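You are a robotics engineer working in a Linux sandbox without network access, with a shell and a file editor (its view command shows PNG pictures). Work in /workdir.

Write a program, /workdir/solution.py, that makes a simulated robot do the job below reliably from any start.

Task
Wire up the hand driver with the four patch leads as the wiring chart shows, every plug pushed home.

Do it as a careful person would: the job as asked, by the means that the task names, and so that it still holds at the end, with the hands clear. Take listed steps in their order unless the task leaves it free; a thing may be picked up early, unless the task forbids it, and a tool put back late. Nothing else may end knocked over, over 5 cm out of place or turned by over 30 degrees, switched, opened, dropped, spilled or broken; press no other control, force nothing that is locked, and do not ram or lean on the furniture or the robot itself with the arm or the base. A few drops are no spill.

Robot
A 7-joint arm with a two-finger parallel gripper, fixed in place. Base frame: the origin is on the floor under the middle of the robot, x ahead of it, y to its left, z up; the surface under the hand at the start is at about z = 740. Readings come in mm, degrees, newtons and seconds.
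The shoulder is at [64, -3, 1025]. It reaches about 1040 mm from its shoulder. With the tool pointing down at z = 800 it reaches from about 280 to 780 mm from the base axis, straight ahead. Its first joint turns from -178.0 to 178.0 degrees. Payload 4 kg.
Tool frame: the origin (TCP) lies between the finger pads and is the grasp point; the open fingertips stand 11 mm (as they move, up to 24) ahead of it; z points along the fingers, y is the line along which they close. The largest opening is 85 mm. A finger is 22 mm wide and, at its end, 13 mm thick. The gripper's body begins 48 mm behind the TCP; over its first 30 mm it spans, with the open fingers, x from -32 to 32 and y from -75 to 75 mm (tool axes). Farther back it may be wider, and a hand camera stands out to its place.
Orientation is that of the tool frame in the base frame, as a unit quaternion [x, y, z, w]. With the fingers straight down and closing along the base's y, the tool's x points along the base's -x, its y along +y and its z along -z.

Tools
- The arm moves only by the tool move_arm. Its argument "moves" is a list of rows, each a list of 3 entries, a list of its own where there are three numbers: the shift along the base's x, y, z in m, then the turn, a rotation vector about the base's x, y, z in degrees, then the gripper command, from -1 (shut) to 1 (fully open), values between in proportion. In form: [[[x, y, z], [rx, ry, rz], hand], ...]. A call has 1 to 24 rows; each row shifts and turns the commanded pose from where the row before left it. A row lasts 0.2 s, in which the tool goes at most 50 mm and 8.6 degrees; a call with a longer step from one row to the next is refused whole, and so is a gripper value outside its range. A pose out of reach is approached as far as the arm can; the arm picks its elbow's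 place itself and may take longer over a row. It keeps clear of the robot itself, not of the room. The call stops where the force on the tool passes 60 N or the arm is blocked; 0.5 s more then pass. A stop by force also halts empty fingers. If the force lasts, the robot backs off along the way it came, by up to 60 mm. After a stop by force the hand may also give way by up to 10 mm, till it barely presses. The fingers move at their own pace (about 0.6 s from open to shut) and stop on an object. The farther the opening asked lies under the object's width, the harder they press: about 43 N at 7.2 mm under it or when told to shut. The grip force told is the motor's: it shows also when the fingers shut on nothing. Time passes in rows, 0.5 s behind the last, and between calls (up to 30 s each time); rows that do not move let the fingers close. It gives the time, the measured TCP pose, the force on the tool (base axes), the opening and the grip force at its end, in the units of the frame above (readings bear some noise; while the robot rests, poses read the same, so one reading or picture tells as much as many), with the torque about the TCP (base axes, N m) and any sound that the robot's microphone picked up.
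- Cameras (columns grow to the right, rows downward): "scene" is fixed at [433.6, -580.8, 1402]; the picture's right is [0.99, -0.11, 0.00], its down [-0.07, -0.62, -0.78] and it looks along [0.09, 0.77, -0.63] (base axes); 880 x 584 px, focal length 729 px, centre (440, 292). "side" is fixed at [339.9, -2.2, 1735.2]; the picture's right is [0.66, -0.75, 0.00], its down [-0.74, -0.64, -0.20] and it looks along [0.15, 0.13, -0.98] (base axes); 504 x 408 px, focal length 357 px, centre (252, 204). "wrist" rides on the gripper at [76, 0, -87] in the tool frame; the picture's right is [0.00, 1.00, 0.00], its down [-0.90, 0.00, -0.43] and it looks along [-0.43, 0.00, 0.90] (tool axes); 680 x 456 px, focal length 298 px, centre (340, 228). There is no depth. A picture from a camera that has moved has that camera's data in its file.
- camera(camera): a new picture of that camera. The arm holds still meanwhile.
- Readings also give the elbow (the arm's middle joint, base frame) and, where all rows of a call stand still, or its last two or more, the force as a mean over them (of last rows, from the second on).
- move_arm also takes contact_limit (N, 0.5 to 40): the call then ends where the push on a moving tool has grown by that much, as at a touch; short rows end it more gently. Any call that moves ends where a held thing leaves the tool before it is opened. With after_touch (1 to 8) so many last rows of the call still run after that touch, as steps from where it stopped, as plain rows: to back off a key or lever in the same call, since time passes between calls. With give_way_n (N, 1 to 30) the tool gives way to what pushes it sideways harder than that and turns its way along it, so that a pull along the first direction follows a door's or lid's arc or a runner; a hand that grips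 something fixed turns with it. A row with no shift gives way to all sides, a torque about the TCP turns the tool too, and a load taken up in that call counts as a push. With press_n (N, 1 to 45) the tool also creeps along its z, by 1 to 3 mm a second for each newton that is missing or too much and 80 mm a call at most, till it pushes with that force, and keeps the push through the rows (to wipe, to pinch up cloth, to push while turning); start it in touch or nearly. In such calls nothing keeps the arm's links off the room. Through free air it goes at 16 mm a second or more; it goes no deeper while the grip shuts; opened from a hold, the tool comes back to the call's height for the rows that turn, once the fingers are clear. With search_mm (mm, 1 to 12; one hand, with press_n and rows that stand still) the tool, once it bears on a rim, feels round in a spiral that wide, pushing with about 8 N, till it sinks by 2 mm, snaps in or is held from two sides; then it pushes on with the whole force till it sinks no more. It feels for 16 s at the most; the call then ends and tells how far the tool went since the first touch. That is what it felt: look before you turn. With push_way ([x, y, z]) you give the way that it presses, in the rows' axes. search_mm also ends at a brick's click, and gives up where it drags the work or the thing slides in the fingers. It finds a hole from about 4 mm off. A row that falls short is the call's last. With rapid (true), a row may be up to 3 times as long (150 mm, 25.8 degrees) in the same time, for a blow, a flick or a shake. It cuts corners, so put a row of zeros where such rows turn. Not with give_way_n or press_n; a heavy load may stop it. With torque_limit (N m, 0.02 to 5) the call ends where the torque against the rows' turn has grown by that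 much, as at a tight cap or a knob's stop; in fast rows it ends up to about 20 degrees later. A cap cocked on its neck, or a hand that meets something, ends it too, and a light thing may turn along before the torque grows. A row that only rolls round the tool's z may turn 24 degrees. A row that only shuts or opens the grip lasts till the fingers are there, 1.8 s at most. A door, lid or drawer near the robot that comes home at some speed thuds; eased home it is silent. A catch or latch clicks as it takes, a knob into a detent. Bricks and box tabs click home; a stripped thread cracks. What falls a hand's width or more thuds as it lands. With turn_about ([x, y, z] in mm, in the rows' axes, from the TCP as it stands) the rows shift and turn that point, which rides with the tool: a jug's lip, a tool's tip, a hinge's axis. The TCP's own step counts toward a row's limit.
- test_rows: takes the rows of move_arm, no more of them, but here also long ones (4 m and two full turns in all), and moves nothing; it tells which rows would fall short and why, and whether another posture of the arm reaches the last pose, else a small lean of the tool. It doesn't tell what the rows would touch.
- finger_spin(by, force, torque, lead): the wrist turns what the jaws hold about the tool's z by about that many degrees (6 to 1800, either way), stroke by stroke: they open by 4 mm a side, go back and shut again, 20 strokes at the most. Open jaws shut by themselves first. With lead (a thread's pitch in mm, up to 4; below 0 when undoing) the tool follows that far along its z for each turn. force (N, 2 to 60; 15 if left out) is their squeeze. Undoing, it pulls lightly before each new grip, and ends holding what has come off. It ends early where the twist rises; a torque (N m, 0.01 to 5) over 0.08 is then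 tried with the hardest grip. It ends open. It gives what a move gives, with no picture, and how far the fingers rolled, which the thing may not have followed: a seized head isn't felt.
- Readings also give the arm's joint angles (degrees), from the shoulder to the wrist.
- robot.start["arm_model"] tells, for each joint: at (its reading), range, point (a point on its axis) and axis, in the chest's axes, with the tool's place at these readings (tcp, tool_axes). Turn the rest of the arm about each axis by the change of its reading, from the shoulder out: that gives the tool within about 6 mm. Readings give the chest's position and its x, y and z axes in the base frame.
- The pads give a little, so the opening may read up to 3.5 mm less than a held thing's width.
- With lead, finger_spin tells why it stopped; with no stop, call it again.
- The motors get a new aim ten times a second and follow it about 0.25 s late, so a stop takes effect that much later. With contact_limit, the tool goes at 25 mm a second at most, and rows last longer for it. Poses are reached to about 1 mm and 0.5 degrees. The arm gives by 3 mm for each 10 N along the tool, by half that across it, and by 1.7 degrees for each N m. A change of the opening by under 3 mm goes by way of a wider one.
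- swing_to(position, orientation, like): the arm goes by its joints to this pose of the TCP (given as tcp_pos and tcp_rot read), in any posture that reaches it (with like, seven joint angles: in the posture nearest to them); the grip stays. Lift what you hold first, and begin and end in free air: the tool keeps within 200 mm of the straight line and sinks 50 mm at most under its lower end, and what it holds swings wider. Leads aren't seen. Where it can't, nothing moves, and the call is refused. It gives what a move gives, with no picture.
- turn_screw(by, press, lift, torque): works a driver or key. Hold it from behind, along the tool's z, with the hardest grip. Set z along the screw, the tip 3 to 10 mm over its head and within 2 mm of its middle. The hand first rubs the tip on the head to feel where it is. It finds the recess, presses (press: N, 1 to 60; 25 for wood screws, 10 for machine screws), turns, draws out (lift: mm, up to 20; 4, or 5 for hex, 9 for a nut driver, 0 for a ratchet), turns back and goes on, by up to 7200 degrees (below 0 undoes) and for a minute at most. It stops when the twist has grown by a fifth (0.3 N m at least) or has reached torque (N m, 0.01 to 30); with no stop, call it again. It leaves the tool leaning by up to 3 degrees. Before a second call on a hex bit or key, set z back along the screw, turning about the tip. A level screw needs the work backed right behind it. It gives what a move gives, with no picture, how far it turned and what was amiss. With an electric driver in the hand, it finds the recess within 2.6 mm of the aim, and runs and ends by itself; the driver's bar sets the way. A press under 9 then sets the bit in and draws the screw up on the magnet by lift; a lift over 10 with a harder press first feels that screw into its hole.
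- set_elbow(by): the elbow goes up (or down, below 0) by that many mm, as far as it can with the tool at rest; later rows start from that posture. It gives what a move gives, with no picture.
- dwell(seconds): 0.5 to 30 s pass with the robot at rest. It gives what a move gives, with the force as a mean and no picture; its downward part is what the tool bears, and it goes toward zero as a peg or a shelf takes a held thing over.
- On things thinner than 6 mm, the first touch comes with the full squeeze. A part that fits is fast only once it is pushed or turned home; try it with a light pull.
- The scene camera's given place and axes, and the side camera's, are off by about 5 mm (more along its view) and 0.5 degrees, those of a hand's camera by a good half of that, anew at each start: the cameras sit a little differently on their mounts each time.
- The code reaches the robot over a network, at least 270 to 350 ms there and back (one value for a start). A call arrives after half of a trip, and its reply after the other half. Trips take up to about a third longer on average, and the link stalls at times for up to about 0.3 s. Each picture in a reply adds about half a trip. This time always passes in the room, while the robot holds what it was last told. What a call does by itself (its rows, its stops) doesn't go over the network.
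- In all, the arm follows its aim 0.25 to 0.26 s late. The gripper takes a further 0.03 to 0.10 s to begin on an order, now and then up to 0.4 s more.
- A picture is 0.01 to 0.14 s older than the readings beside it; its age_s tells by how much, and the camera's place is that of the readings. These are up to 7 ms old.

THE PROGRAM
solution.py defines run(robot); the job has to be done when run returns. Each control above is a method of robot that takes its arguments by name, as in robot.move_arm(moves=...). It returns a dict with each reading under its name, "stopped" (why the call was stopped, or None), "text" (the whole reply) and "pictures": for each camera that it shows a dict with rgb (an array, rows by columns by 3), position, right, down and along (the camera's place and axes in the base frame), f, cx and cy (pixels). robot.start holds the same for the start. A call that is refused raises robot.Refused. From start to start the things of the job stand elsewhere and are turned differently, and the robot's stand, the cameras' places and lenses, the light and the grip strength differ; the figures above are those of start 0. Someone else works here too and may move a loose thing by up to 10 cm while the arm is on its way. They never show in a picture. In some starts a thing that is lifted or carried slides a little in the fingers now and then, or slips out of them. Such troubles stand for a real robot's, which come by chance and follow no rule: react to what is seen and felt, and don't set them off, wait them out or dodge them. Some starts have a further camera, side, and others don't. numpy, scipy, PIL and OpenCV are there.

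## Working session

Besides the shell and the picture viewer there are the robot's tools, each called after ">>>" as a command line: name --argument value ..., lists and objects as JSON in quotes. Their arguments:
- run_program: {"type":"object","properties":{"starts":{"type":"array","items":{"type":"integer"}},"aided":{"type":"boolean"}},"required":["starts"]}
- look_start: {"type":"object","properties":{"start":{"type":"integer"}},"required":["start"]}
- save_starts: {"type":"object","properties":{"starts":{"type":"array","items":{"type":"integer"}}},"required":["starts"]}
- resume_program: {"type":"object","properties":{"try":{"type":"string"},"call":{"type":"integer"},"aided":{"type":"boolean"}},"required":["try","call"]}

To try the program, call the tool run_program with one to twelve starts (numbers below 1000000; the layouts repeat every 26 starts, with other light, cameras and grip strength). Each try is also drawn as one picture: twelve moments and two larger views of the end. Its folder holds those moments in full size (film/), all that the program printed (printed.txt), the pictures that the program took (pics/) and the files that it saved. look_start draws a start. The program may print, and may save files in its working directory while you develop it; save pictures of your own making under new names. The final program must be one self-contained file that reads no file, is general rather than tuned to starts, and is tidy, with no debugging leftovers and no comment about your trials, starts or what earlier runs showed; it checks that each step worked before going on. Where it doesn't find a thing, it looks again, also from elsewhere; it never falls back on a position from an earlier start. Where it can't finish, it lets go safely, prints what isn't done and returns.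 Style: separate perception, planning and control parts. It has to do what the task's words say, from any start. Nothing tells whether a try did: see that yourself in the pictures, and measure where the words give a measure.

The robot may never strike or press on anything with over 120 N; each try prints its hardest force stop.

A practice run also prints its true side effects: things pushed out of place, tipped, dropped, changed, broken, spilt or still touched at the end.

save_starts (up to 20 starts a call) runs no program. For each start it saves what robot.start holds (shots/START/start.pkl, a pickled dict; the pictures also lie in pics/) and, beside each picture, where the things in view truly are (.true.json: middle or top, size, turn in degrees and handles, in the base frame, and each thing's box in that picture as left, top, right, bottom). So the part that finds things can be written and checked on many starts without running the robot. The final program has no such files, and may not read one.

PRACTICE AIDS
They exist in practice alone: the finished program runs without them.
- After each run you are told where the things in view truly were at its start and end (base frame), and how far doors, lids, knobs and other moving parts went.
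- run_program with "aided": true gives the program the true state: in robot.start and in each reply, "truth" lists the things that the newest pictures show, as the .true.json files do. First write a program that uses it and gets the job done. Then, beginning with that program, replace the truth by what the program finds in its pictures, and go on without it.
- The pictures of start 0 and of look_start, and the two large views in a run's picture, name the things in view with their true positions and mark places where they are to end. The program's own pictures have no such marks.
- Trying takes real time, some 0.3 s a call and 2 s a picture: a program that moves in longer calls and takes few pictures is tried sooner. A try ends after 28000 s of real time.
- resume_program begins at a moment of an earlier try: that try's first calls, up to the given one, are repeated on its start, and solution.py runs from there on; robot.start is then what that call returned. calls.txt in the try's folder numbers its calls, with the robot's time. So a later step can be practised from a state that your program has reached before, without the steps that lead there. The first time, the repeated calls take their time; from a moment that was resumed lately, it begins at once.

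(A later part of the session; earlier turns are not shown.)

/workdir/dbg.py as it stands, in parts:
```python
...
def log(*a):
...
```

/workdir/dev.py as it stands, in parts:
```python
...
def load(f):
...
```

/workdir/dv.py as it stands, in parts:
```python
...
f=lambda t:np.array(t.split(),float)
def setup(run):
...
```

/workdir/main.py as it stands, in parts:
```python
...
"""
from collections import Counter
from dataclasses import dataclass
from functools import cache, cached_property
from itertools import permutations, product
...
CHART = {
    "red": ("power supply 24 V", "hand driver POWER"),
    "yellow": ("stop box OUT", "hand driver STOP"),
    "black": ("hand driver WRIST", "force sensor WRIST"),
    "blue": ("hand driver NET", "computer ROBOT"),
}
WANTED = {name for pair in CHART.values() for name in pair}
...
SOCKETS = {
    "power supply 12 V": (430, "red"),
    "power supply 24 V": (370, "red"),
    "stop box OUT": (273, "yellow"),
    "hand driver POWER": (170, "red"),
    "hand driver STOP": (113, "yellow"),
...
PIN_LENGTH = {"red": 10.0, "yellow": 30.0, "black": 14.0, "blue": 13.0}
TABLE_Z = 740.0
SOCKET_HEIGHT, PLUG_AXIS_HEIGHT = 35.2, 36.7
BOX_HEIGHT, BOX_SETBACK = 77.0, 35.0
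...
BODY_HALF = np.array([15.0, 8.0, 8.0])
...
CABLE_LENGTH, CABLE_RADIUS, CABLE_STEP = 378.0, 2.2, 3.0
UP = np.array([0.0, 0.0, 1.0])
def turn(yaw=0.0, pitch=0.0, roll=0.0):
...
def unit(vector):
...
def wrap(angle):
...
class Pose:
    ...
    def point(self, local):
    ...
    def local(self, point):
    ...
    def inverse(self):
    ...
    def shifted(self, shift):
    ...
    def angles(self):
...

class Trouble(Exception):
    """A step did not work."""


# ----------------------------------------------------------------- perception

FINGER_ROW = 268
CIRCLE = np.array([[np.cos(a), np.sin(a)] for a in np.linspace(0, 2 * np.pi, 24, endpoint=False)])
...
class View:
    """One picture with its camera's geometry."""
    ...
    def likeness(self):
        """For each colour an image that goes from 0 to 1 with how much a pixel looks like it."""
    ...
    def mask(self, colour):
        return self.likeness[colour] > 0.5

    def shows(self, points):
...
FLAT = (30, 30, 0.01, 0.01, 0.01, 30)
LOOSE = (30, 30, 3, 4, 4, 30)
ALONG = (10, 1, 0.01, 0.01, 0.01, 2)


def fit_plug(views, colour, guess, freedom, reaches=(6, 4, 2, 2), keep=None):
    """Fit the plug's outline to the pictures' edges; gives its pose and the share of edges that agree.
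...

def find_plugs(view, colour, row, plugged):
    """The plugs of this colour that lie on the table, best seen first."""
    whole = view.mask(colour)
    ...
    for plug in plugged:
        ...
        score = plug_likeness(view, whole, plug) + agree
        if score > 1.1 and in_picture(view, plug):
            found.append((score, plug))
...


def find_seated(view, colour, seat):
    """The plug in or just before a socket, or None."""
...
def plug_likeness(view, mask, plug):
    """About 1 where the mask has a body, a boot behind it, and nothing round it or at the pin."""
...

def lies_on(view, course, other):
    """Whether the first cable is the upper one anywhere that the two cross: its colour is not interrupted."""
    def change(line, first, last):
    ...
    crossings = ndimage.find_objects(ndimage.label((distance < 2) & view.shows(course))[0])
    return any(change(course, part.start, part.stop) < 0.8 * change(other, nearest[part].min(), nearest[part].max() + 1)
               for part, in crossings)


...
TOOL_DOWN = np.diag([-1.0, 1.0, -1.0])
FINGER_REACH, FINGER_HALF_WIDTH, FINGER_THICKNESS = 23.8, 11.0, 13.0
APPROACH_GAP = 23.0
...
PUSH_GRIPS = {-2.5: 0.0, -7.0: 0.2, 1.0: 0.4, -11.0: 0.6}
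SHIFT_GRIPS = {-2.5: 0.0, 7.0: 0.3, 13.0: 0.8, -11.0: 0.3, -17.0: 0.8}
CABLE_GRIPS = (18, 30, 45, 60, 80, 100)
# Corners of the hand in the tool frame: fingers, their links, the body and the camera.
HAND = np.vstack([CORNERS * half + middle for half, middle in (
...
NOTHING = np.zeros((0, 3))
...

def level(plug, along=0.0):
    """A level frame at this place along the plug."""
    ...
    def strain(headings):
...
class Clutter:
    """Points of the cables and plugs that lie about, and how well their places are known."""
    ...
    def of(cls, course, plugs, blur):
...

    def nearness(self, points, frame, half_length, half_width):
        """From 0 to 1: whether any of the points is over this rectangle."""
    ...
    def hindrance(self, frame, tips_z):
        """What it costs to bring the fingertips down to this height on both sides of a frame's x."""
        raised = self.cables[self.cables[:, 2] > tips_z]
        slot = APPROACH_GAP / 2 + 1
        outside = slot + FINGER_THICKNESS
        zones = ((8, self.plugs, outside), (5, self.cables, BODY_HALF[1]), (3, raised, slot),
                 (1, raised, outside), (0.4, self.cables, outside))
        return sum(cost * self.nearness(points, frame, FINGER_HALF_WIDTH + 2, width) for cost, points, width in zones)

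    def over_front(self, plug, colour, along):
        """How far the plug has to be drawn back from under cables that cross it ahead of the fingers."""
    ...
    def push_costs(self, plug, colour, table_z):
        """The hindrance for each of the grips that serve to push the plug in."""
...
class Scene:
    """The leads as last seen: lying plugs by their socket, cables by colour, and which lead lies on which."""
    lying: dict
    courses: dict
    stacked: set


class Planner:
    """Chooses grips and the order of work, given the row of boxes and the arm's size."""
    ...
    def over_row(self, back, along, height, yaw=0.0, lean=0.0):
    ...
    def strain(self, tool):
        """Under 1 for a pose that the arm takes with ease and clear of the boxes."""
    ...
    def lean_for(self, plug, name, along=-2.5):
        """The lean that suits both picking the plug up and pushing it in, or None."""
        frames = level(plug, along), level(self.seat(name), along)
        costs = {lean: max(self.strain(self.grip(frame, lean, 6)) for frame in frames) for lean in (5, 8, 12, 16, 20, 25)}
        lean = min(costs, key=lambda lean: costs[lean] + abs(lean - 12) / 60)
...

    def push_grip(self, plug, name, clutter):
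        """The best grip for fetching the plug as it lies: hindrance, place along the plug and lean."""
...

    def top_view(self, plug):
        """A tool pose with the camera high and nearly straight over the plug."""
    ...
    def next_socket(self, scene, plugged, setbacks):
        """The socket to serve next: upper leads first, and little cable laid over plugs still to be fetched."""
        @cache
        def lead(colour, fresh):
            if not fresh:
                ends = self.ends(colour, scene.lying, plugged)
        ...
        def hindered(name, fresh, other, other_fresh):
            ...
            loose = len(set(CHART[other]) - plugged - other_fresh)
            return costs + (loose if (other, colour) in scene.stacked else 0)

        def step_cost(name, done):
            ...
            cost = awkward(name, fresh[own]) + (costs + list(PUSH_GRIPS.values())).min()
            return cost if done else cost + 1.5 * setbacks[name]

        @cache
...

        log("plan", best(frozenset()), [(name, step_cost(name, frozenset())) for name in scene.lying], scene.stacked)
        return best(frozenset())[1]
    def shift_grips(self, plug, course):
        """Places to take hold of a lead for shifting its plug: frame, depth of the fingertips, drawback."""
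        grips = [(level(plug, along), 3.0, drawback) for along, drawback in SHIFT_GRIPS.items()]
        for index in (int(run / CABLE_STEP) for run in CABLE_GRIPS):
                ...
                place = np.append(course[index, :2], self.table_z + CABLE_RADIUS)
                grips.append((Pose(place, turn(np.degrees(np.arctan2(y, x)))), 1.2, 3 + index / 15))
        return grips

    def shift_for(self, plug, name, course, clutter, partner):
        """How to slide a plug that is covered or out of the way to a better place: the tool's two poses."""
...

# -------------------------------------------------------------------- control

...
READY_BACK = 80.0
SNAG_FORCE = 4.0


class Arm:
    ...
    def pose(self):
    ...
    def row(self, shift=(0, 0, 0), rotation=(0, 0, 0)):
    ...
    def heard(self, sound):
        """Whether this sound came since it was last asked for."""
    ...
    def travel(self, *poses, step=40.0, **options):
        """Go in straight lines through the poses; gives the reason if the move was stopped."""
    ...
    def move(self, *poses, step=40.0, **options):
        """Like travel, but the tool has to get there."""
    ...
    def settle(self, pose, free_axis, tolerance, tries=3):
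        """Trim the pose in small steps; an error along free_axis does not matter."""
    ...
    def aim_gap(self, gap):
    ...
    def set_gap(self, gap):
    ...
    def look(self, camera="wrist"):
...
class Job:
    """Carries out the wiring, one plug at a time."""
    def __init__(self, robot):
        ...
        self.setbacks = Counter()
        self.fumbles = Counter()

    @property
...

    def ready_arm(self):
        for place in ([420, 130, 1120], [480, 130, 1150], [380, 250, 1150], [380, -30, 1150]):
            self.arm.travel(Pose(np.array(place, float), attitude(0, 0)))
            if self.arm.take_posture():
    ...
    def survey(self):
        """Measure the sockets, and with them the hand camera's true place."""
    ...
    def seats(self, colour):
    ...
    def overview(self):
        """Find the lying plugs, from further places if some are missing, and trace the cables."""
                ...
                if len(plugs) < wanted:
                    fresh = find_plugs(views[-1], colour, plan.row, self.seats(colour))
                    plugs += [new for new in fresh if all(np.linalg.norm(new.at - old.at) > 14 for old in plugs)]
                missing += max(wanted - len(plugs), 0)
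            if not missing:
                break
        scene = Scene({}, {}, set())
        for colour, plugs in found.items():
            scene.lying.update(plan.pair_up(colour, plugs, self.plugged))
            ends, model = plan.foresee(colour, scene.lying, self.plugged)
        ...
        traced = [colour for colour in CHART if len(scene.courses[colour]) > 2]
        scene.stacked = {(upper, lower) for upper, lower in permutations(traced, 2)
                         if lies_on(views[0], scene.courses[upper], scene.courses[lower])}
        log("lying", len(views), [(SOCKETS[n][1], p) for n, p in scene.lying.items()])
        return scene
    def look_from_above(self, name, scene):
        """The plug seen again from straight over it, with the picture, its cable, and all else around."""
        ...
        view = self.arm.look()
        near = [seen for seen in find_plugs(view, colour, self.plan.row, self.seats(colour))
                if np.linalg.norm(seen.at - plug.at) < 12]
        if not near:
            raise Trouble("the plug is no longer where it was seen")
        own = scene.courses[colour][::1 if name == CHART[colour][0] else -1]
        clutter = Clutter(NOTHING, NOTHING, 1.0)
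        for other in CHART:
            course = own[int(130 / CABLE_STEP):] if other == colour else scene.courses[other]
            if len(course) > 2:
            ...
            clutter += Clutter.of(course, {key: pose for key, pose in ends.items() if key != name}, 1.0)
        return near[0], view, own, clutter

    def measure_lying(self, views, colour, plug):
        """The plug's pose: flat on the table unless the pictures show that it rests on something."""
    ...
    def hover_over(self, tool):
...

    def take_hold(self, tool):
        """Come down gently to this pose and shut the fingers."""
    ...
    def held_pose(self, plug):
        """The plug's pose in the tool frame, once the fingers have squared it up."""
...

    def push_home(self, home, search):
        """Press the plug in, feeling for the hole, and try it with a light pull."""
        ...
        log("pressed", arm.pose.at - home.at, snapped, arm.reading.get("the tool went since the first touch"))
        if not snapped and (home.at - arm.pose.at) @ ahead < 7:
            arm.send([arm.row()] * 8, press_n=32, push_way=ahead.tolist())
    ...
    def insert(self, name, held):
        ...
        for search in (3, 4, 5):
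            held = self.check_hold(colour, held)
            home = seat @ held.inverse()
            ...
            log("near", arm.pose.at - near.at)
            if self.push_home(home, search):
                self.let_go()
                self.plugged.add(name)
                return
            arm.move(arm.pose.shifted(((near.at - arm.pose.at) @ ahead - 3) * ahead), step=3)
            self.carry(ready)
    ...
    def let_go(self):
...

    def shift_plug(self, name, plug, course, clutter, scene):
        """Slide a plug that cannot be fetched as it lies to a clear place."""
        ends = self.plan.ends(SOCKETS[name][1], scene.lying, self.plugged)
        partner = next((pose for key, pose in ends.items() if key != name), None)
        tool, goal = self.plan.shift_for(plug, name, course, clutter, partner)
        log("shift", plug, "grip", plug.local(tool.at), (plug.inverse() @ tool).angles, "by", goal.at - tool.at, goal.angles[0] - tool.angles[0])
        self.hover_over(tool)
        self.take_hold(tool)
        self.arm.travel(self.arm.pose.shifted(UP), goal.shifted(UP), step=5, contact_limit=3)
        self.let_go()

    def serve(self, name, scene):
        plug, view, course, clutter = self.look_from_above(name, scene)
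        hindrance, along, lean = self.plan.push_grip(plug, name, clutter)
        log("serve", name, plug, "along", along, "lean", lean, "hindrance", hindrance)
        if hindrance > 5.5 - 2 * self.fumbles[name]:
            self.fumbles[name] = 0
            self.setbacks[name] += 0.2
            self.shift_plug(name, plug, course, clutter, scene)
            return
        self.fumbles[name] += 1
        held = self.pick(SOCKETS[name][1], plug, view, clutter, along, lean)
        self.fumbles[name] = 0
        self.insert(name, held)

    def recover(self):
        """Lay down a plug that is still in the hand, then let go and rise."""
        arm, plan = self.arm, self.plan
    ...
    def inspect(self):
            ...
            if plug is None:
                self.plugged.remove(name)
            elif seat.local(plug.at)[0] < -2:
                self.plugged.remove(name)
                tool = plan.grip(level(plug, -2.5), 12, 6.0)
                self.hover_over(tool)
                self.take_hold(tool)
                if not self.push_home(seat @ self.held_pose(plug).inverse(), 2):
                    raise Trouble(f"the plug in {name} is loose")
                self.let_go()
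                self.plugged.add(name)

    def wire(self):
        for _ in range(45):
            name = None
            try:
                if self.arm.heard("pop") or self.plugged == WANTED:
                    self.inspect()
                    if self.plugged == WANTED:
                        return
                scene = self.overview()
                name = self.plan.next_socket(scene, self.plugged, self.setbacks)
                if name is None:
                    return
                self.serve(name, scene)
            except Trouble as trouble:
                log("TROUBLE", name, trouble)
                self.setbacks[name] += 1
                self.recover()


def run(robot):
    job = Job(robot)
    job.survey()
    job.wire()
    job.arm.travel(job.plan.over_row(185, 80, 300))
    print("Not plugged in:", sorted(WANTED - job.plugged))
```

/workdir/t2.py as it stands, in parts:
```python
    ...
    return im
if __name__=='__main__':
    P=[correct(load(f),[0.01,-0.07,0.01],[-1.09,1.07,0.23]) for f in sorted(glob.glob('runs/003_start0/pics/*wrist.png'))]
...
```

View /workdir/v/a.png

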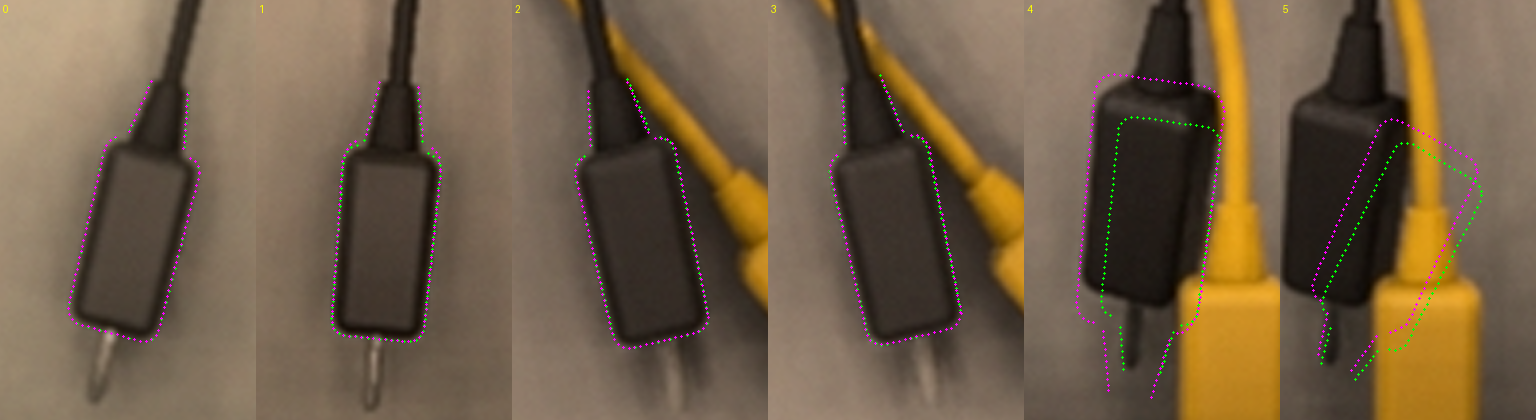

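```bash
cd /workdir && cat > p1.py <<'EOF'
s=open('main.py').read()
def R(a,b,n=1):
    global s
    assert s.count(a)==n,(s.count(a),a)
    s=s.replace(a,b)
R("from collections import Counter\nfrom dataclasses import dataclass\n","from collections import Counter, defaultdict\nfrom dataclasses import dataclass, field\n")
R("SOCKET_HEIGHT, PLUG_AXIS_HEIGHT = 35.2, 36.7","SOCKET_HEIGHT, PLUG_AXIS_HEIGHT = 36.0, 37.4")
R('''class Trouble(Exception):
    """A step did not work."""
''','''class Trouble(Exception):
    """A step did not work; obstacles are places that the fingers should keep away from next time."""

    def __init__(self, reason, obstacles=()):
        super().__init__(reason)
        self.obstacles = list(obstacles)
''')
R('''        return self.likeness[colour] > 0.5
''','''        mask = self.likeness[colour] > 0.5
        if colour != "black":
            return mask
        # The top of a black plug may shine inside its dark rim.
        enclosed = cv2.morphologyEx(mask.view(np.uint8), cv2.MORPH_CLOSE, np.ones((21, 21))).view(bool)
        return enclosed & (self.likeness[colour] > 0.05)
''')
R('''ALONG = (10, 1, 0.01, 0.01, 0.01, 2)
''','''ALONG = (10, 1, 0.01, 0.01, 0.01, 2)
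BETWEEN_FINGERS = (3, 0.7, 3, 0.1, 5, 0.1)
''')
R('''def find_plugs(view, colour, row, plugged):
    """The plugs of this colour that lie on the table, best seen first."""''','''def find_plugs(view, colour, row, plugged, least_score=1.1):
    """The plugs of this colour that lie on the table, best seen first."""''')
R("if score > 1.1 and","if score > least_score and")
R('''def find_seated(view, colour, seat):''','''def find_again(view, colour, row, plugged, plug):
    """A lying plug in a closer picture, or None."""
    followed, agree = fit_plug([view], colour, plug, FLAT, reaches=(8, 5, 3, 2))
    if agree > 0.7 and plug_likeness(view, view.mask(colour), followed) > 0.5:
        return followed
    return next((seen for seen in find_plugs(view, colour, row, plugged) if np.linalg.norm(seen.at - plug.at) < 15), None)


def find_held(view, colour, expected, freedom, reaches):
    """Like fit_plug, by the edges that the fingers leave in sight."""
    def in_sight(points):
        return (abs(points[:, 1]) < 6) | ((points[:, 0] < -12) & (points[:, 2] < -4))

    return fit_plug([view], colour, expected, freedom, reaches, keep=in_sight)


def find_seated(view, colour, seat):''')
R('''def lies_on(view, course, other):
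    """Whether the first cable is the upper one anywhere that the two cross: its colour is not interrupted."""''',
'''def passes_over(view, course, other):
    """The crossings, as an index along each cable, at which the first is the upper: its colour is not interrupted."""''')
R('''    return any(change(course, part.start, part.stop) < 0.8 * change(other, nearest[part].min(), nearest[part].max() + 1)
               for part, in crossings)
''','''    return [((part.start + part.stop) // 2, int(nearest[part].mean())) for part, in crossings
            if change(course, part.start, part.stop) < 0.8 * change(other, nearest[part].min(), nearest[part].max() + 1)]
''')
R('''CABLE_GRIPS = (18, 30, 45, 60, 80, 100)
''','''CABLE_GRIPS = (18, 30, 45, 60, 80, 100, 130, 160)
# Places along a hemmed-in plug where the open fingers may come down, to slide to its middle from there.
LANDINGS = (13.0, 20.0, 27.0, -20.0, -28.0, -36.0)
# How far the fingertips go under a plug's axis: with nothing beside it, or to pass over cables.
DEEP, SHALLOW = 5.2, 2.2
SHIFT_RISE = 20.0
''')
R('''    def nearness(self, points,''','''    def above(self, z):
        return Clutter(self.cables[self.cables[:, 2] > z], self.plugs[self.plugs[:, 2] > z], self.blur)

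    def nearness(self, points,''')
R('''        raised = self.cables[self.cables[:, 2] > tips_z]
''','''        raised, stiff = self.above(tips_z).cables, self.above(tips_z + 17).cables
''')
R('''        zones = ((8, self.plugs, outside), (5, self.cables, BODY_HALF[1]), (3, raised, slot),
                 (1, raised, outside), (0.4, self.cables, outside))
''','''        zones = ((8, self.plugs, outside), (5, self.cables, BODY_HALF[1]), (3, raised, slot),
                 (5, stiff, outside), (1, raised, outside), (0.4, self.cables, outside))
''')
R('''    """The leads as last seen: lying plugs by their socket, cables by colour, and which lead lies on which."""
    lying: dict
    courses: dict
    stacked: set
''','''    """The leads as last seen: lying plugs by their socket, cables by colour, and crossings by (upper, lower)."""
    lying: dict = field(default_factory=dict)
    courses: dict = field(default_factory=dict)
    crossings: dict = field(default_factory=dict)

    def twist_order(self):
        """Pairs of (earlier, later) sockets for leads that are wound round each other.

        The plugs next to the twist go first, the upper one before the lower, lest the twist be drawn up against them.
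        """
        order = []
        for pair in self.crossings:
            if pair[::-1] in self.crossings and pair < pair[::-1]:
                reach = {}
                for colour, other in permutations(pair):
                    places = [(index, 0) for index, _ in self.crossings[colour, other]]
                    places += [(index, 40) for _, index in self.crossings[other, colour]]
                    for name, end in zip(CHART[colour], (0, len(self.courses[colour]))):
                        reach[name] = sum(min((CABLE_STEP * abs(index - end), under) for index, under in places))
                ranked = sorted(reach, key=reach.get)
                order += [(earlier, later) for rank, earlier in enumerate(ranked[:2]) for later in ranked[rank + 1:]]
        return [(earlier, later) for earlier, later in order if earlier in self.lying]


@dataclass
class Grip:
    """How to fetch a plug: where along it the fingers come down, where they shut, and how the tool leans."""
    landing: float
    along: float
    lean: float
''')
R("self.strain(self.grip(frame, lean, 6))","self.strain(self.grip(frame, lean, DEEP))")
a=s.index("    def push_grip(self"); b=s.index("    def top_view(")
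s=s[:a]+'''    def push_grip(self, plug, name, clutter, may_slide):
        """The best grip for fetching the plug as it lies, with its hindrance."""
        costs = clutter.push_costs(plug, SOCKETS[name][1], self.table_z) + list(PUSH_GRIPS.values())
        options = [(cost, along, along) for cost, along in zip(costs, PUSH_GRIPS)]
        if may_slide:
            stiff = clutter.above(self.table_z + 24).hindrance(level(plug, -2.5), self.table_z + 7)
            options += [(3.5 + abs(landing) / 40 + stiff + clutter.hindrance(level(plug, landing), self.table_z + 7), landing, -2.5)
                        for landing in LANDINGS]
        for cost, landing, along in sorted(options):
            lean = self.lean_for(plug, name, along)
            if lean is not None and self.strain(self.grip(level(plug, landing), lean, DEEP)) < 1:
                return Grip(landing, along, lean), cost
        return None, np.inf

'''+s[b:]
R('''little cable laid over plugs still to be fetched."""
''','''little cable laid over plugs still to be fetched."""
        order = scene.twist_order()

''')
R("(loose if (other, colour) in scene.stacked else 0)","(loose if (other, colour) in scene.crossings else 0)")
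R('''            return cost if done else cost + 1.5 * setbacks[name]
''','''            cost += 3 * sum(later == name and earlier not in done for earlier, later in order)
            return cost if done else cost + 1.5 * setbacks[name]
''')
R("for name in scene.lying], scene.stacked)","for name in scene.lying], scene.crossings, order)")
R("grips = [(level(plug, along), 3.0, drawback)","grips = [(level(plug, along), SHALLOW, drawback)")
R("1.2, 3 + index / 15))","0.4, 3 + index / 15))")
a=s.index("    def shift_for(self"); b=s.index("# -------------------------------------------------------------------- control")
s=s[:a]+'''    def shift_for(self, plug, name, course, clutter, partner, tries):
        """How to move a plug that is covered or out of the way to a better place.

        Gives the tool's two poses and how far to lift between them. After tries in vain, the choice varies more.
        """
        colour, chance = SOCKETS[name][1], np.random.default_rng(tries)
        clutter = Clutter(clutter.cables, clutter.plugs, 2.0)
        wary = Clutter(clutter.cables, clutter.plugs, 5.0)
        holds = []
        for frame, depth, drawback in self.shift_grips(plug, course):
            tips_z = frame.at[2] - depth + 1
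            cost = drawback + clutter.hindrance(frame, tips_z) + min(1.5 * tries, 6) * chance.random()
            for facing in (0, 180):
                tools = [(self.grip(frame, lean, depth, facing), lean) for lean in (-20, -10, 0, 10, 18)]
                tool, _ = min(tools, key=lambda item: 5 * self.strain(item[0]) + abs(item[1] - 5) / 40)
                if self.strain(tool) < 1.5:
                    holds.append((cost + facing / 180, frame, tips_z, tool))
        options = []
        skew = wrap(self.row.angles[0] - plug.angles[0])
        for cost, frame, tips_z, tool in sorted(holds, key=lambda item: item[0])[:4]:
            on_body = frame.at[2] > self.table_z + 2 * CABLE_RADIUS
            rise = SHIFT_RISE if on_body and not clutter.over_front(plug, colour, -BODY_HALF[0]) else 1.0
            in_the_way = clutter.above(self.table_z + rise - 3)
            turns = (0, skew / 2, np.clip(skew, -100, 100)) if on_body else (0,)
            bearings = range(0, 360, 30) if on_body else range(140, 221, 20)
            for way, bearing, yaw in product((0, 20, 35, 50, 75), bearings, turns):
                def moved(pose, share=1.0):
                    change = Pose(share * way * turn(bearing)[:, 0], turn(share * yaw))
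                    return frame @ change @ frame.inverse() @ pose

                spot = moved(plug)
                if (way or yaw) and (partner is None or np.linalg.norm(partner.at - spot.at) < 0.8 * CABLE_LENGTH):
                    sweep = max(clutter.hindrance(moved(frame), tips_z),
                                *(in_the_way.hindrance(moved(frame, share), tips_z) for share in (0.25, 0.5, 0.75)))
                    left = wary.push_costs(spot, colour, self.table_z).min() + (wrap(skew - yaw) / 70) ** 2
                    effort = way / 50 * (1 - min(tries, 4) / 2) + min(tries, 3) * chance.random()
                    options.append((cost + sweep + left + effort, spot, tool, moved(tool), rise))
        rated = [(cost + (6 if self.lean_for(spot, name) is None else 0), tool, goal, rise)
                 for cost, spot, tool, goal, rise in options if self.strain(goal) < 1.5]
        if not rated:
            raise Trouble("the plug lies where the hand cannot get at it")
        return min(rated, key=lambda item: item[0])[1:]


'''+s[b:]
R('''        self.fumbles = Counter()
''','''        self.shifts = Counter()
        self.unseen = Counter()
        self.obstacles = defaultdict(list)
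        self.in_doubt = False
''')
R('''    def ready_arm(self):
''','''    def ready_arm(self):
        self.arm.aim_gap(APPROACH_GAP)
''')
R('''        scene = Scene({}, {}, set())
        for colour, plugs in found.items():
''','''        scene = Scene()
        for colour, plugs in found.items():
            if len(plugs) + len(self.seats(colour)) < 2:
                plugs += unknown(find_plugs(views[0], colour, plan.row, self.seats(colour), least_score=0.0), plugs)
''')
R('''                    fresh = find_plugs(views[-1], colour, plan.row, self.seats(colour))
                    plugs += [new for new in fresh if all(np.linalg.norm(new.at - old.at) > 14 for old in plugs)]
''','''                    plugs += unknown(find_plugs(views[-1], colour, plan.row, self.seats(colour)), plugs)
''')
R('''def find_again(''','''def unknown(plugs, known):
    return [new for new in plugs if all(np.linalg.norm(new.at - old.at) > 14 for old in known)]


def find_again(''')
R('''        scene.stacked = {(upper, lower) for upper, lower in permutations(traced, 2)
                         if lies_on(views[0], scene.courses[upper], scene.courses[lower])}
''','''        for upper, lower in permutations(traced, 2):
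            if places := passes_over(views[0], scene.courses[upper], scene.courses[lower]):
                scene.crossings[upper, lower] = places
''')
R('''        near = [seen for seen in find_plugs(view, colour, self.plan.row, self.seats(colour))
                if np.linalg.norm(seen.at - plug.at) < 12]
        if not near:
            raise Trouble("the plug is no longer where it was seen")
        own = scene.courses[colour][::1 if name == CHART[colour][0] else -1]
        clutter = Clutter(NOTHING, NOTHING, 1.0)
''','''        seen = find_again(view, colour, self.plan.row, self.seats(colour), plug)
        clutter = Clutter(NOTHING, np.reshape(self.obstacles[name], (-1, 3)), 1.0)
        if seen is None:
            self.unseen[name] += 1
            if self.unseen[name] % 2:
                raise Trouble("the plug is no longer where it was seen")
            # It is caught up in something and has to be drawn out by its cable.
            clutter += Clutter.of(NOTHING, {name: plug}, 1.0)
        own = scene.courses[colour][::1 if name == CHART[colour][0] else -1]
''')
R("        return near[0], view, own, clutter\n","        return seen or plug, view, own, clutter\n")
R("course = own[int(130 / CABLE_STEP):] if other == colour","course = own[int(OWN_CABLE / CABLE_STEP):] if other == colour")
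R('''SHIFT_RISE = 20.0
''','''SHIFT_RISE = 20.0
OWN_CABLE = 185.0
''')
a=s.index("    def take_hold(self"); b=s.index("    def push_home(")
s=s[:a]+'''    def come_down(self, tool):
        """Lower the open fingers gently to this pose."""
        arm = self.arm
        arm.settle(Pose(tool.at + (arm.pose.at - tool.at) * UP, tool.axes), UP, 1.5, tries=2)
        if not arm.travel(tool.shifted(5 * UP), step=5, contact_limit=4):
            arm.travel(tool, step=2, contact_limit=4)
        if arm.pose.at[2] > tool.at[2] + 3.5:
            raise Trouble("the fingers met something on the way down", fingertips(tool))

    def take_hold(self, plug):
        """Shut the fingers; gives the plug's pose in the tool frame, once they have squared it up."""
        arm = self.arm
        arm.set_gap(0)
        if not arm.holds_plug:
            raise Trouble("the fingers did not close on the plug alone", fingertips(arm.pose))
        held = arm.pose.inverse() @ plug
        pitch = (Pose(np.zeros(3), TOOL_DOWN) @ held).angles[1]
        log("held", held.at, pitch)
        return Pose(held.at * [1, 0, 1], TOOL_DOWN @ turn(0, pitch))

    def slide_in(self, colour, plug, tool):
        """Slide the open fingers along the plug, pushing its neighbours aside, and take hold."""
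        arm = self.arm
        landing = arm.pose
        if arm.travel(tool, step=3, contact_limit=3):
            raise Trouble("the fingers met something beside the plug", fingertips(landing))
        expected = arm.pose @ self.take_hold(plug)
        seen, agree = find_held(arm.look(), colour, expected, ALONG, reaches=(16, 10, 5, 3, 2))
        pushed = expected.local(seen.at)[0]
        log("slid in", pushed, agree)
        if agree < 0.6 or not -4 < pushed < 9:
            raise Trouble("the plug was pushed along")
        return arm.pose.inverse() @ level(expected, pushed)

    def pick(self, colour, plug, view, clutter, grip):
        """Grip the plug and free it from cables that lie on it; gives its pose in the tool frame."""
        arm, plan = self.arm, self.plan
        depth = SHALLOW if clutter.hindrance(level(plug, grip.along), np.inf) > 0.15 else DEEP
        self.hover_over(plan.grip(level(plug, grip.landing), grip.lean, depth))
        plug = self.measure_lying([view, arm.look()], colour, plug)
        self.come_down(plan.grip(level(plug, grip.landing), grip.lean, depth))
        if grip.landing == grip.along:
            held = self.take_hold(plug)
        else:
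            held = self.slide_in(colour, plug, plan.grip(level(plug, grip.along), grip.lean, depth))
        back = clutter.over_front(plug, colour, grip.along)
        log("depth", depth, "back", back)
        if back:
            self.carry(arm.pose.shifted(UP - back * level(plug).axes[:, 0]), step=5)
        return held

    def carry(self, *poses, step=20.0):
        self.arm.move(*poses, step=step, contact_limit=SNAG_FORCE)
        if not self.arm.holds_plug:
            raise Trouble("the plug has slipped out of the fingers")

    def check_hold(self, name, held):
        """Make sure that the plug has not slid; gives its pose in the tool frame, trimmed sideways."""
        view, expected = self.arm.look(), self.arm.pose @ held
        seen, agree = find_held(view, SOCKETS[name][1], expected, BETWEEN_FINGERS, reaches=(6, 4, 2, 2))
        change = expected.inverse() @ seen
        sight = unit(expected.local(view.pose.at) * [1, 0, 1])
        slide = max(abs(np.cross(sight, change.at)[1]) / 1.8, abs(sight @ change.at) / 6.5,
                    abs(change.angles[1]) / 8, (1 - agree) / 0.3)
        log("in hand", name, held.at, np.cross(sight, change.at)[1], sight @ change.at, change, agree, slide)
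        if slide > 1 + 0.3 * self.setbacks[name]:
            raise Trouble("the plug has slid in the fingers")
        return Pose(held.at + held.axes[:, 1] * change.at[1], held.axes) if slide < 1 else held

'''+s[b:]
R('''def level(plug''','''def fingertips(tool):
    return tool.point([[0, side * (APPROACH_GAP + FINGER_THICKNESS) / 2, FINGER_REACH] for side in (-1, 1)])


def level(plug''')
R("if not snapped and (home.at - arm.pose.at) @ ahead < 7:","if not snapped and (home.at - arm.pose.at) @ ahead < 0.35 * depth + 1:")
R("def push_home(self, home, search):","def push_home(self, home, depth, search):")
R("held = self.check_hold(colour, held)","held = self.check_hold(name, held)")
R('''            if self.push_home(home, search):
                self.let_go()
                self.plugged.add(name)
                return
''','''            if self.push_home(home, PIN_LENGTH[colour], search):
                self.let_go()
                self.plugged.add(name)
                return
            if not arm.holds_plug:
                self.plugged.add(name)
                self.in_doubt = True
                raise Trouble("the plug left the fingers at its socket")
''')
a=s.index("    def shift_plug(self"); b=s.index("    def recover(")
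s=s[:a]+'''    def shift_plug(self, name, plug, course, clutter, scene):
        """Move a plug that cannot be fetched as it lies to a clear place."""
        arm = self.arm
        ends = self.plan.ends(SOCKETS[name][1], scene.lying, self.plugged)
        partner = next((pose for key, pose in ends.items() if key != name), None)
        self.shifts[name] += 1
        self.setbacks[name] += 0.2
        tool, goal, rise = self.plan.shift_for(plug, name, course, clutter, partner, self.shifts[name] - 1)
        log("shift", plug, "grip", plug.local(tool.at), (plug.inverse() @ tool).angles, "by", goal.at - tool.at, wrap(goal.angles[0] - tool.angles[0]), rise)
        self.hover_over(tool)
        self.come_down(tool)
        arm.set_gap(0)
        arm.travel(arm.pose.shifted(rise * UP), goal.shifted(rise * UP), step=5, contact_limit=3)
        if rise > 1:
            arm.travel(arm.pose.shifted((goal.at[2] + 1 - arm.pose.at[2]) * UP), step=4, contact_limit=3)
        self.let_go()

    def serve(self, name, scene):
        plug, view, course, clutter = self.look_from_above(name, scene)
        grip, hindrance = self.plan.push_grip(plug, name, clutter, may_slide=self.shifts[name] > 0)
        log("serve", name, plug, grip, "hindrance", hindrance)
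        if hindrance > 5.5 + min(0.5 * self.shifts[name], 2):
            self.shift_plug(name, plug, course, clutter, scene)
        else:
            self.insert(name, self.pick(SOCKETS[name][1], plug, view, clutter, grip))

'''+s[b:]
R('''                self.plugged.remove(name)
                tool = plan.grip(level(plug, -2.5), 12, 6.0)
                self.hover_over(tool)
                self.take_hold(tool)
                if not self.push_home(seat @ self.held_pose(plug).inverse(), 2):
                    raise Trouble(f"the plug in {name} is loose")
                self.let_go()
                self.plugged.add(name)
''','''                tool = plan.grip(level(plug, -2.5), 12, DEEP)
                self.hover_over(tool)
                self.come_down(tool)
                if not self.push_home(seat @ self.take_hold(plug).inverse(), PIN_LENGTH[SOCKETS[name][1]], 2):
                    raise Trouble(f"the plug in {name} is loose")
                self.let_go()
                view = None
        self.in_doubt = False
''')
a=s.index("    def wire(self")
s=s[:a]+'''    def wire(self):
        for _ in range(ROUNDS):
            name = None
            try:
                self.in_doubt |= self.arm.heard("pop") or self.plugged == WANTED
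                if self.in_doubt:
                    self.inspect()
                    if self.plugged == WANTED:
                        return
                scene = self.overview()
                name = self.plan.next_socket(scene, self.plugged, self.setbacks)
                if name is None:
                    return
                self.serve(name, scene)
            except Trouble as trouble:
                log("TROUBLE", name, trouble)
                self.setbacks[name] += 1
                self.obstacles[name] += trouble.obstacles
                self.recover()


def run(robot):
    job = Job(robot)
    try:
        job.survey()
        job.wire()
    except (Trouble, robot.Refused) as trouble:
        print("Gave up:", trouble)
    if job.plan is not None:
        job.recover()
        job.arm.travel(job.plan.over_row(185, 80, 300))
    if job.plugged != WANTED:
        print("Not plugged in:", ", ".join(sorted(WANTED - job.plugged)))
    elif job.in_doubt:
        print("Not every plug could be confirmed as pushed home.")
    else:
        print("All four leads are plugged in.")
'''
R('''SNAG_FORCE = 4.0
''','''SNAG_FORCE = 4.0
ROUNDS = 60
''')
open('main.py','w').write(s)
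EOF
python p1.py && python -m pyflakes main.py 2>/dev/null | grep -v "'log'"; python -c "import main"; grep -n "pressed again" runs/008_start*/log.txt | cut -c1-90 | head -20; grep -h "pressed .*False" runs/008_start*/log.txt | cut -c1-70
```

```text
runs/008_start15/log.txt:41:[94] pressed again [ 2.64 -0.37  1.96] True
runs/008_start18/log.txt:14:[39] pressed again [ 2.29  0.89 -0.34] True
runs/008_start18/log.txt:55:[116] pressed again [ 1.5   1.29 -0.35] True
runs/008_start21/log.txt:21:[54] pressed again [ 2.08  1.08 -0.28] True
runs/008_start21/log.txt:72:[153] pressed again [ 1.73  1.77 -0.48] True
runs/008_start3/log.txt:51:[111] pressed again [ 0.79  0.71 -0.81] True
runs/008_start4/log.txt:44:[91] pressed again [1.11 0.66 0.3 ] True
runs/008_start4/log.txt:65:[131] pressed again [0.84 0.66 0.2 ] True
runs/008_start9/log.txt:17:[47] pressed again [ 2.3   0.53 -0.73] True
runs/008_start9/log.txt:38:[84] pressed again [ 1.45  0.96 -0.81] True
[93] pressed [ 0.74 -0.47  3.06] False (6.80, -0.20, 3.40) stopped in 
[38] pressed [-4.51  0.79  0.56] False (12.90, -0.10, 1.00) stopped in
[115] pressed [-1.1   0.99  0.45] False (11.30, 0.20, 1.10) stopped in
[150] pressed [-7.03  1.1   0.85] False (5.30, 0.80, 1.50) stopped in 
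[53] pressed [-4.42  0.88  0.82] False (7.30, 0.00, 1.20) stopped in r
[152] pressed [-3.37  1.37  1.02] False (9.20, 0.50, 1.50) stopped in 
[110] pressed [-4.41  0.11  0.49] False (10.40, 0.40, 1.00) stopped in
[83] pressed [-9.59  0.46  0.6 ] False (8.30, 1.20, 1.00) stopped in r
[90] pressed [-4.29  0.06  0.6 ] False (13.40, 1.10, 1.10) stopped in 
[130] pressed [-2.26  0.46  0.3 ] False (10.10, 0.90, 1.00) stopped in
[46] pressed [-2.1   0.53  0.77] False (9.80, 0.40, 1.20) stopped in r
[83] pressed [-2.15  0.66  0.69] False (10.30, 0.20, 0.60) stopped in 
```

```bash
cd /workdir && sed -i 's/@ ahead < 0.35 \* depth + 1:/@ ahead < pin_length - 3.5:/; s/def push_home(self, home, depth, search)/def push_home(self, home, pin_length, search)/' main.py && cat t11.py | head -40; cat > t13.py <<'EOF'
# offline replay of overview + planner on a run's pictures
import sys,time,pickle
from dv import *
import dbg_fmt
M.log=lambda *a: print(*map(dbg_fmt.fmt,a))
run=sys.argv[1]; P,txt,row,mount=setup(run)
start=pickle.load(open('shots/%d/start.pkl'%(int(run.split('start')[1])%26),'rb'))
sockets={n:row.point([0,v[0],0]) for n,v in SOCKETS.items()}
class A:
    def __init__(s,n): s.n=n; s.mount=mount
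    def aim_gap(s,g): pass
    def travel(s,*a,**k): pass
    def move(s,*a,**k): pass
    def take_posture(s): return True
    def look(s):
        s.n=min(k for k in P if k>=s.n); v=View(P[s.n],mount); s.n+=1; return v
class Rb: start=start
j=Job(Rb); j.plan=Planner(row,sockets,start); j.arm=A(int(sys.argv[2]))
j.plugged={n for n in WANTED if any(k in n for k in sys.argv[3].split(',') if k)} if len(sys.argv)>3 else set()
t=time.time(); sc=j.overview(); name=j.plan.next_socket(sc,j.plugged,j.setbacks); print(name,time.time()-t)
if len(sys.argv)>4:
    name=[n for n in WANTED if sys.argv[4] in n][0]; j.unseen[name]=1
    plug,view,course,cl=j.look_from_above(name,sc)
    for ms in (False,True): print(j.plan.push_grip(plug,name,cl,ms))
    ends=j.plan.ends(SOCKETS[name][1],sc.lying,j.plugged); partner=next((p for k,p in ends.items() if k!=name),None)
    for tr in range(4):
        t=time.time(); tool,goal,rise=j.plan.shift_for(plug,name,course,cl,partner,tr)
        print(plug.local(tool.at),goal.at-tool.at,wrap(goal.angles[0]-tool.angles[0]).round(),rise,round(time.time()-t,1))
EOF
cat > dbg_fmt.py <<'EOF'
import numpy as np
def fmt(a):
    if isinstance(a, (float, np.floating)): return "%.2f" % a
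    if isinstance(a, (list, tuple)): return "(" + ", ".join(map(fmt, a)) + ")"
    if hasattr(a,'angles'): return "<%s %s>" % (a.at.round(1), a.angles.round(1))
    return str(a)
EOF
python t13.py 008_start5 20 | cut -c1-900; python t13.py 008_start5 164 "OUT,NET,ROBOT,sensor,POWER,24" "driver STOP" | cut -c1-700;  python t13.py 008_start5 303 "OUT,NET,ROBOT,sensor,POWER,24,STOP" "driver WRIST" | cut -c1-700; python t13.py 008_start23 151 "OUT,NET,ROBOT,WRIST,STOP" "POWER" | cut -c1-500
```

```text
# offline: replay overview + top view through the new planner
from dv import *
import re,time,pickle
M.log=lambda *a: print(*[x if not isinstance(x,Pose) else (x.at.round(1),x.angles.round(1)) for x in a]) if a[0] not in('lying',) else None
f=lambda t:np.array(t.split(),float)
run=sys.argv[1]; P=pics(run); st=int(run.split('start')[1])%26
txt=open(f'runs/{run}/printed.txt').read()
m=re.search(r'survey \d+ \d+ <\[(.*?)\] \[(.*?)\]> \[(.*?)\]',txt)
row=Pose(f(m[1]),turn(f(m[2])[0])); mount=f(m[3])
start=pickle.load(open(f'shots/{st}/start.pkl','rb'))
class R: pass
R.start=start
for n in map(int,sys.argv[2:]):
    job=Job(R); job.plan=Planner(row,{k:row.point([0,SOCKETS[k][0],0]) for k in SOCKETS},start)
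    name=None
    for m in re.finditer(r'\[(\d+)\] (serve (.*?) <|pull)',txt):
        if int(m[1])>n:
            nxt=m[3]; break
        if m[3]: name=m[3]
        else: job.plugged.add(name)
    q=[n]*6
    job.arm.travel=job.arm.move=lambda *a,**k:None; job.arm.take_posture=lambda:True
    job.arm.look=lambda:View(P[q[0]],mount)
    t=time.time(); sc=job.overview(); t1=time.time(); nm=job.plan.next_socket(sc,job.plugged,job.setbacks); t2=time.time()
    q[0]=n+2
    plug,view,course,cl=job.look_from_above(nxt,sc)
    print(n,nxt,'grip',job.plan.push_grip(plug,nxt,cl),cl.push_costs(plug,SOCKETS[nxt][1],job.plan.table_z))
    t3=time.time()
    tool,goal=job.plan.shift_for(plug,nxt,course,cl,None)
    print('  shift',plug.local(tool.at),goal.at-tool.at,goal.angles[0]-tool.angles[0],'times %.1f %.1f %.1f'%(t1-t,t2-t1,time.time()-t3))
    if len(sys.argv)==3:
        c=Clutter(cl.cables,cl.plugs,2.0)
        for fr,d,dr in job.plan.shift_grips(plug,course): print(plug.local(fr.at),dr,c.hindrance(fr,fr.at[2]-d+1))
        L=level(plug).local(cl.cables); print(L[np.hypot(L[:,0],L[:,1])<40][::2])
lying 1 ((red, <[483.1 387.5 747.2] [-16.  -0.   0.]>), (red, <[454.8 291.8 747.2] [-15.9  -0.    0. ]>), (yellow, <[567.4 313.9 747.2] [26.6  0.   0. ]>), (yellow, <[602.4 220.2 747.2] [25.7  0.  -0. ]>), (black, <[597.8 175.1 747.2] [ 5.3 -0.   0. ]>), (black, <[619.8  79.2 747.2] [ 6.9  0.  -0. ]>), (blue, <[555.5 119.1 747.2] [-9.7  0.  -0. ]>), (blue, <[502.4  35.6 747.2] [-9.6  0.  -0. ]>))
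plan (8.43, computer ROBOT) ((power supply 24 V, 0.05), (hand driver POWER, 0.26), (stop box OUT, 8.14), (hand driver STOP, 5.89), (hand driver WRIST, 4.67), (force sensor WRIST, 10.02), (hand driver NET, 0.02), (computer ROBOT, 0.26)) {('yellow', 'black'): [(80, 39)], ('black', 'yellow'): [(27, 93)], ('blue', 'black'): [(33, 48)]} ((hand driver WRIST, hand driver STOP), (hand driver WRIST, stop box OUT), (hand driver WRIST, force sensor WRIST), (hand driver STOP, stop box OUT), (hand driver STOP, force sensor WRIST))
computer ROBOT 2.9663400650024414
lying 3 ((yellow, <[627.9 239.4 747.2] [40.8  0.  -0. ]>), (black, <[563.4 243.9 747.2] [10.3  0.  -0. ]>))
plan (1.43, hand driver WRIST) ((hand driver STOP, 0.78), (hand driver WRIST, 1.02)) {('red', 'yellow'): [(85, 44)], ('yellow', 'black'): [(101, 15)], ('blue', 'black'): [(55, 75)]} ()
hand driver WRIST 2.1858718395233154
(Grip(landing=-2.5, along=-2.5, lean=20), np.float64(7.999971409891103))
(Grip(landing=-2.5, along=-2.5, lean=20), np.float64(7.999971409891103))
[-58.44   0.62  19.15] [-21.69 -45.05   0.  ] 0.0 1.0 1.0
[-46.98  -2.2   19.15] [-36.24 -65.66   0.  ] 0.0 1.0 1.0
[-58.44   0.62  19.15] [-21.69 -45.05   0.  ] 0.0 1.0 0.7
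[-68.3    4.87  17.6 ] [-60.14 -44.82   0.  ] 0.0 1.0 0.7
lying 1 ((black, <[642.5 216.  747.2] [166.7  -0.    0. ]>))
plan (19.60, hand driver WRIST) ((hand driver WRIST, 19.60)) {('red', 'yellow'): [(77, 47)], ('blue', 'black'): [(47, 93)]} ()
hand driver WRIST 1.5139007568359375
(None, inf)
(None, inf)
[88.55 48.01 19.15] [ -3.52 -49.88   0.  ] -0.0 1.0 2.6
[88.55 48.01 19.15] [ -3.52 -49.88   0.  ] -0.0 1.0 2.3
[88.55 48.01 19.15] [-67.43 -32.84   0.  ] -0.0 1.0 2.5
[88.55 48.01 19.15] [-67.43 -32.84   0.  ] -0.0 1.0 2.5
lying 1 ((red, <[530.6 560.7 747.1] [-2.9  0.   0. ]>), (red, <[524.3 460.1 747.1] [-5.7  0.  -0. ]>))
plan (6.07, hand driver POWER) ((power supply 24 V, 0.00), (hand driver POWER, 5.96)) {('blue', 'black'): [(53, 77)]} ()
hand driver POWER 1.6786763668060303
(Grip(landing=-7.0, along=-7.0, lean=12), np.float64(6.422064343798306))
(Grip(landing=-7.0, along=-7.0, lean=12), np.float64(6.422064343798306))
[-69.87  -0.24  17.6 ] [-25.42  24.06   0.  ] 0.0 1.0 0.7
[-69.87  -0.24  17.6 ] [-25.42  24.06   0.  ] 0.0 1.0 0.7
[-69.87  -0.24  17.6 ] [-68.82  29.82   0.  ] 0.0 1.0 0.7
[-69.87  -0.24  17.6 ] [-54.47  51.56   0.  ] 0.0 1.0 2.3
```

```bash
cd /workdir && python - <<'EOF'
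s=open('main.py').read()
a='''        enclosed = cv2.morphologyEx(mask.view(np.uint8), cv2.MORPH_CLOSE, np.ones((21, 21))).view(bool)
        return enclosed & (self.likeness[colour] > 0.05)
'''
b='''        return ndimage.binary_fill_holes(mask) & (self.likeness[colour] > 0.05)
'''
assert a in s
open('main.py','w').write(s.replace(a,b))
EOF
cat > t14.py <<'EOF'
# regression: black plugs in all overview and top pictures, old against new mask
import sys
from dv import *
import main_v3 as O
from multiprocessing import Pool
def one(run):
    P,txt,row,mount=setup(run); out=[]
    for l in txt.splitlines():
        if ' lying 1' in l and 'black' in l:
            n=int(l[1:l.index(']')]); want=[f(a) for a in re.findall(r'\(black, <\[(.*?)\]',l)]
            got=find_plugs(View(P[n],mount),'black',row,[])
            miss=[w for w in want if not any(np.linalg.norm(w-g.at)<4 for g in got)]
            out.append((run,n,len(want),len(miss)))
    return out
if __name__=='__main__':
    r=sum(Pool(6).map(one,[x[5:] for x in sorted(glob.glob('runs/'+sys.argv[1]))]),[])
    print(sum(x[2] for x in r),[x for x in r if x[3]])
    for run,n in (('008_start18',22),('008_start9',22),('008_start9',28)):
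        P,txt,row,mount=setup(run); print(len(find_plugs(View(P[n],mount),'black',row,[])))
EOF
nproc; python t14.py '008*';  python t13.py 008_start5 164 "OUT,NET,ROBOT,sensor,POWER,24" "driver STOP" | cut -c1-500;  python t13.py 008_start5 178 "OUT,NET,ROBOT,sensor,POWER,24" "driver WRIST" | cut -c1-500
```

```text
2
155 [('008_start5', 449, 1, 1)]
2
2
2
lying 1 ((yellow, <[627.9 239.4 747.2] [40.8  0.  -0. ]>), (black, <[621.2 211.6 747.2] [11.5 -0.   0. ]>))
plan (13.43, hand driver WRIST) ((hand driver STOP, 12.05), (hand driver WRIST, 13.02)) {('red', 'yellow'): [(85, 44)], ('yellow', 'black'): [(107, 12)], ('black', 'yellow'): [(4, 115)], ('blue', 'black'): [(55, 76)]} ((hand driver WRIST, hand driver STOP), (hand driver WRIST, stop box OUT), (hand driver WRIST, force sensor WRIST), (hand driver STOP, stop box OUT), (hand driver STOP, force sensor WRIST))
hand driver WRIST 2.1039321422576904
(Grip(landing=-2.5, along=-2.5, lean=20), np.float64(7.997327263228436))
(Grip(landing=13.0, along=-2.5, lean=20), 4.074458565462251)
[ 5.65  0.   23.83] [-75.24 -10.76   0.  ] -42.0 20.0 3.2
[ 5.65  0.   23.83] [-75.24 -10.76   0.  ] -42.0 20.0 3.1
[-0.35  0.   23.83] [-75.24 -10.76   0.  ] -42.0 20.0 3.0
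[-0.35  0.   23.83] [-75.24 -10.76   0.  ] -42.0 20.0 3.4
lying 1 ((yellow, <[571.8 272.3 747.2] [40.1  0.  -0. ]>), (black, <[563.4 243.9 747.2] [10.3  0.  -0. ]>))
plan (14.74, hand driver WRIST) ((hand driver STOP, 12.99), (hand driver WRIST, 13.22)) {('red', 'yellow'): [(74, 47)], ('yellow', 'black'): [(108, 12)], ('black', 'yellow'): [(3, 116)], ('blue', 'black'): [(49, 77)]} ((hand driver WRIST, hand driver STOP), (hand driver WRIST, stop box OUT), (hand driver WRIST, force sensor WRIST), (hand driver STOP, stop box OUT), (hand driver STOP, force sensor WRIST))
hand driver WRIST 1.315521478652954
(Grip(landing=1.0, along=1.0, lean=12), np.float64(11.389460702476567))
(Grip(landing=-36.0, along=-2.5, lean=12), 10.897519819546238)
[-86.73 -36.62  17.6 ] [ 12.62 -32.64   0.  ] 0.0 1.0 0.7
[-86.73 -36.62  17.6 ] [ 18.03 -46.63   0.  ] 0.0 1.0 0.8
[-105.87  -83.68   17.6 ] [-28.63 -69.32   0.  ] 0.0 1.0 0.8
[-86.73 -36.62  17.6 ] [  1.5  -74.99   0.  ] 0.0 1.0 0.8
```

```bash
cd /workdir && sed -i 's/^LANDINGS = .*/LANDINGS = (13.0, 20.0, 27.0, 35.0, 43.0, -20.0, -28.0, -36.0)/' main.py && cat > mkres.py <<'EOF'
# python mkres.py run call [extra.py] : solution.py that goes on from that call
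import sys,pickle
from dv import *
run,call=sys.argv[1],int(sys.argv[2]); P,txt,row,mount=setup(run)
start=pickle.load(open('shots/%d/start.pkl'%(int(run.split('start')[1])%26),'rb'))
plugged=set(); name=None
for m in re.finditer(r'\[(\d+)\] (serve (.*?) <|pull)',txt):
    if int(m[1])>call: break
    if m[3]: name=m[3]
    else: plugged.add(name)
st={'arm_model':{k:np.array(start['arm_model'][k]).tolist() for k in ('point','tcp')},'chest position':list(start['chest position'])}
src=open('main.py').read()+open('dbg.py').read()+f'''
def _survey(self):
    row = Pose(np.array({row.at.tolist()}), turn({row.angles[0]}))
    self.plan = Planner(row, {{n: row.point([0, v[0], 0]) for n, v in SOCKETS.items()}}, {st})
    self.arm.mount = np.array({mount.tolist()}); self.plugged = set({sorted(plugged)})
    log("survey", 0, 0, row, self.arm.mount, 0)
Job.survey = _survey
'''+(open(sys.argv[3]).read() if len(sys.argv)>3 else '')
open('solution.py','w').write(src); print(plugged)
EOF
cat main.py dbg.py > solution.py
```

```text
(no output)
```

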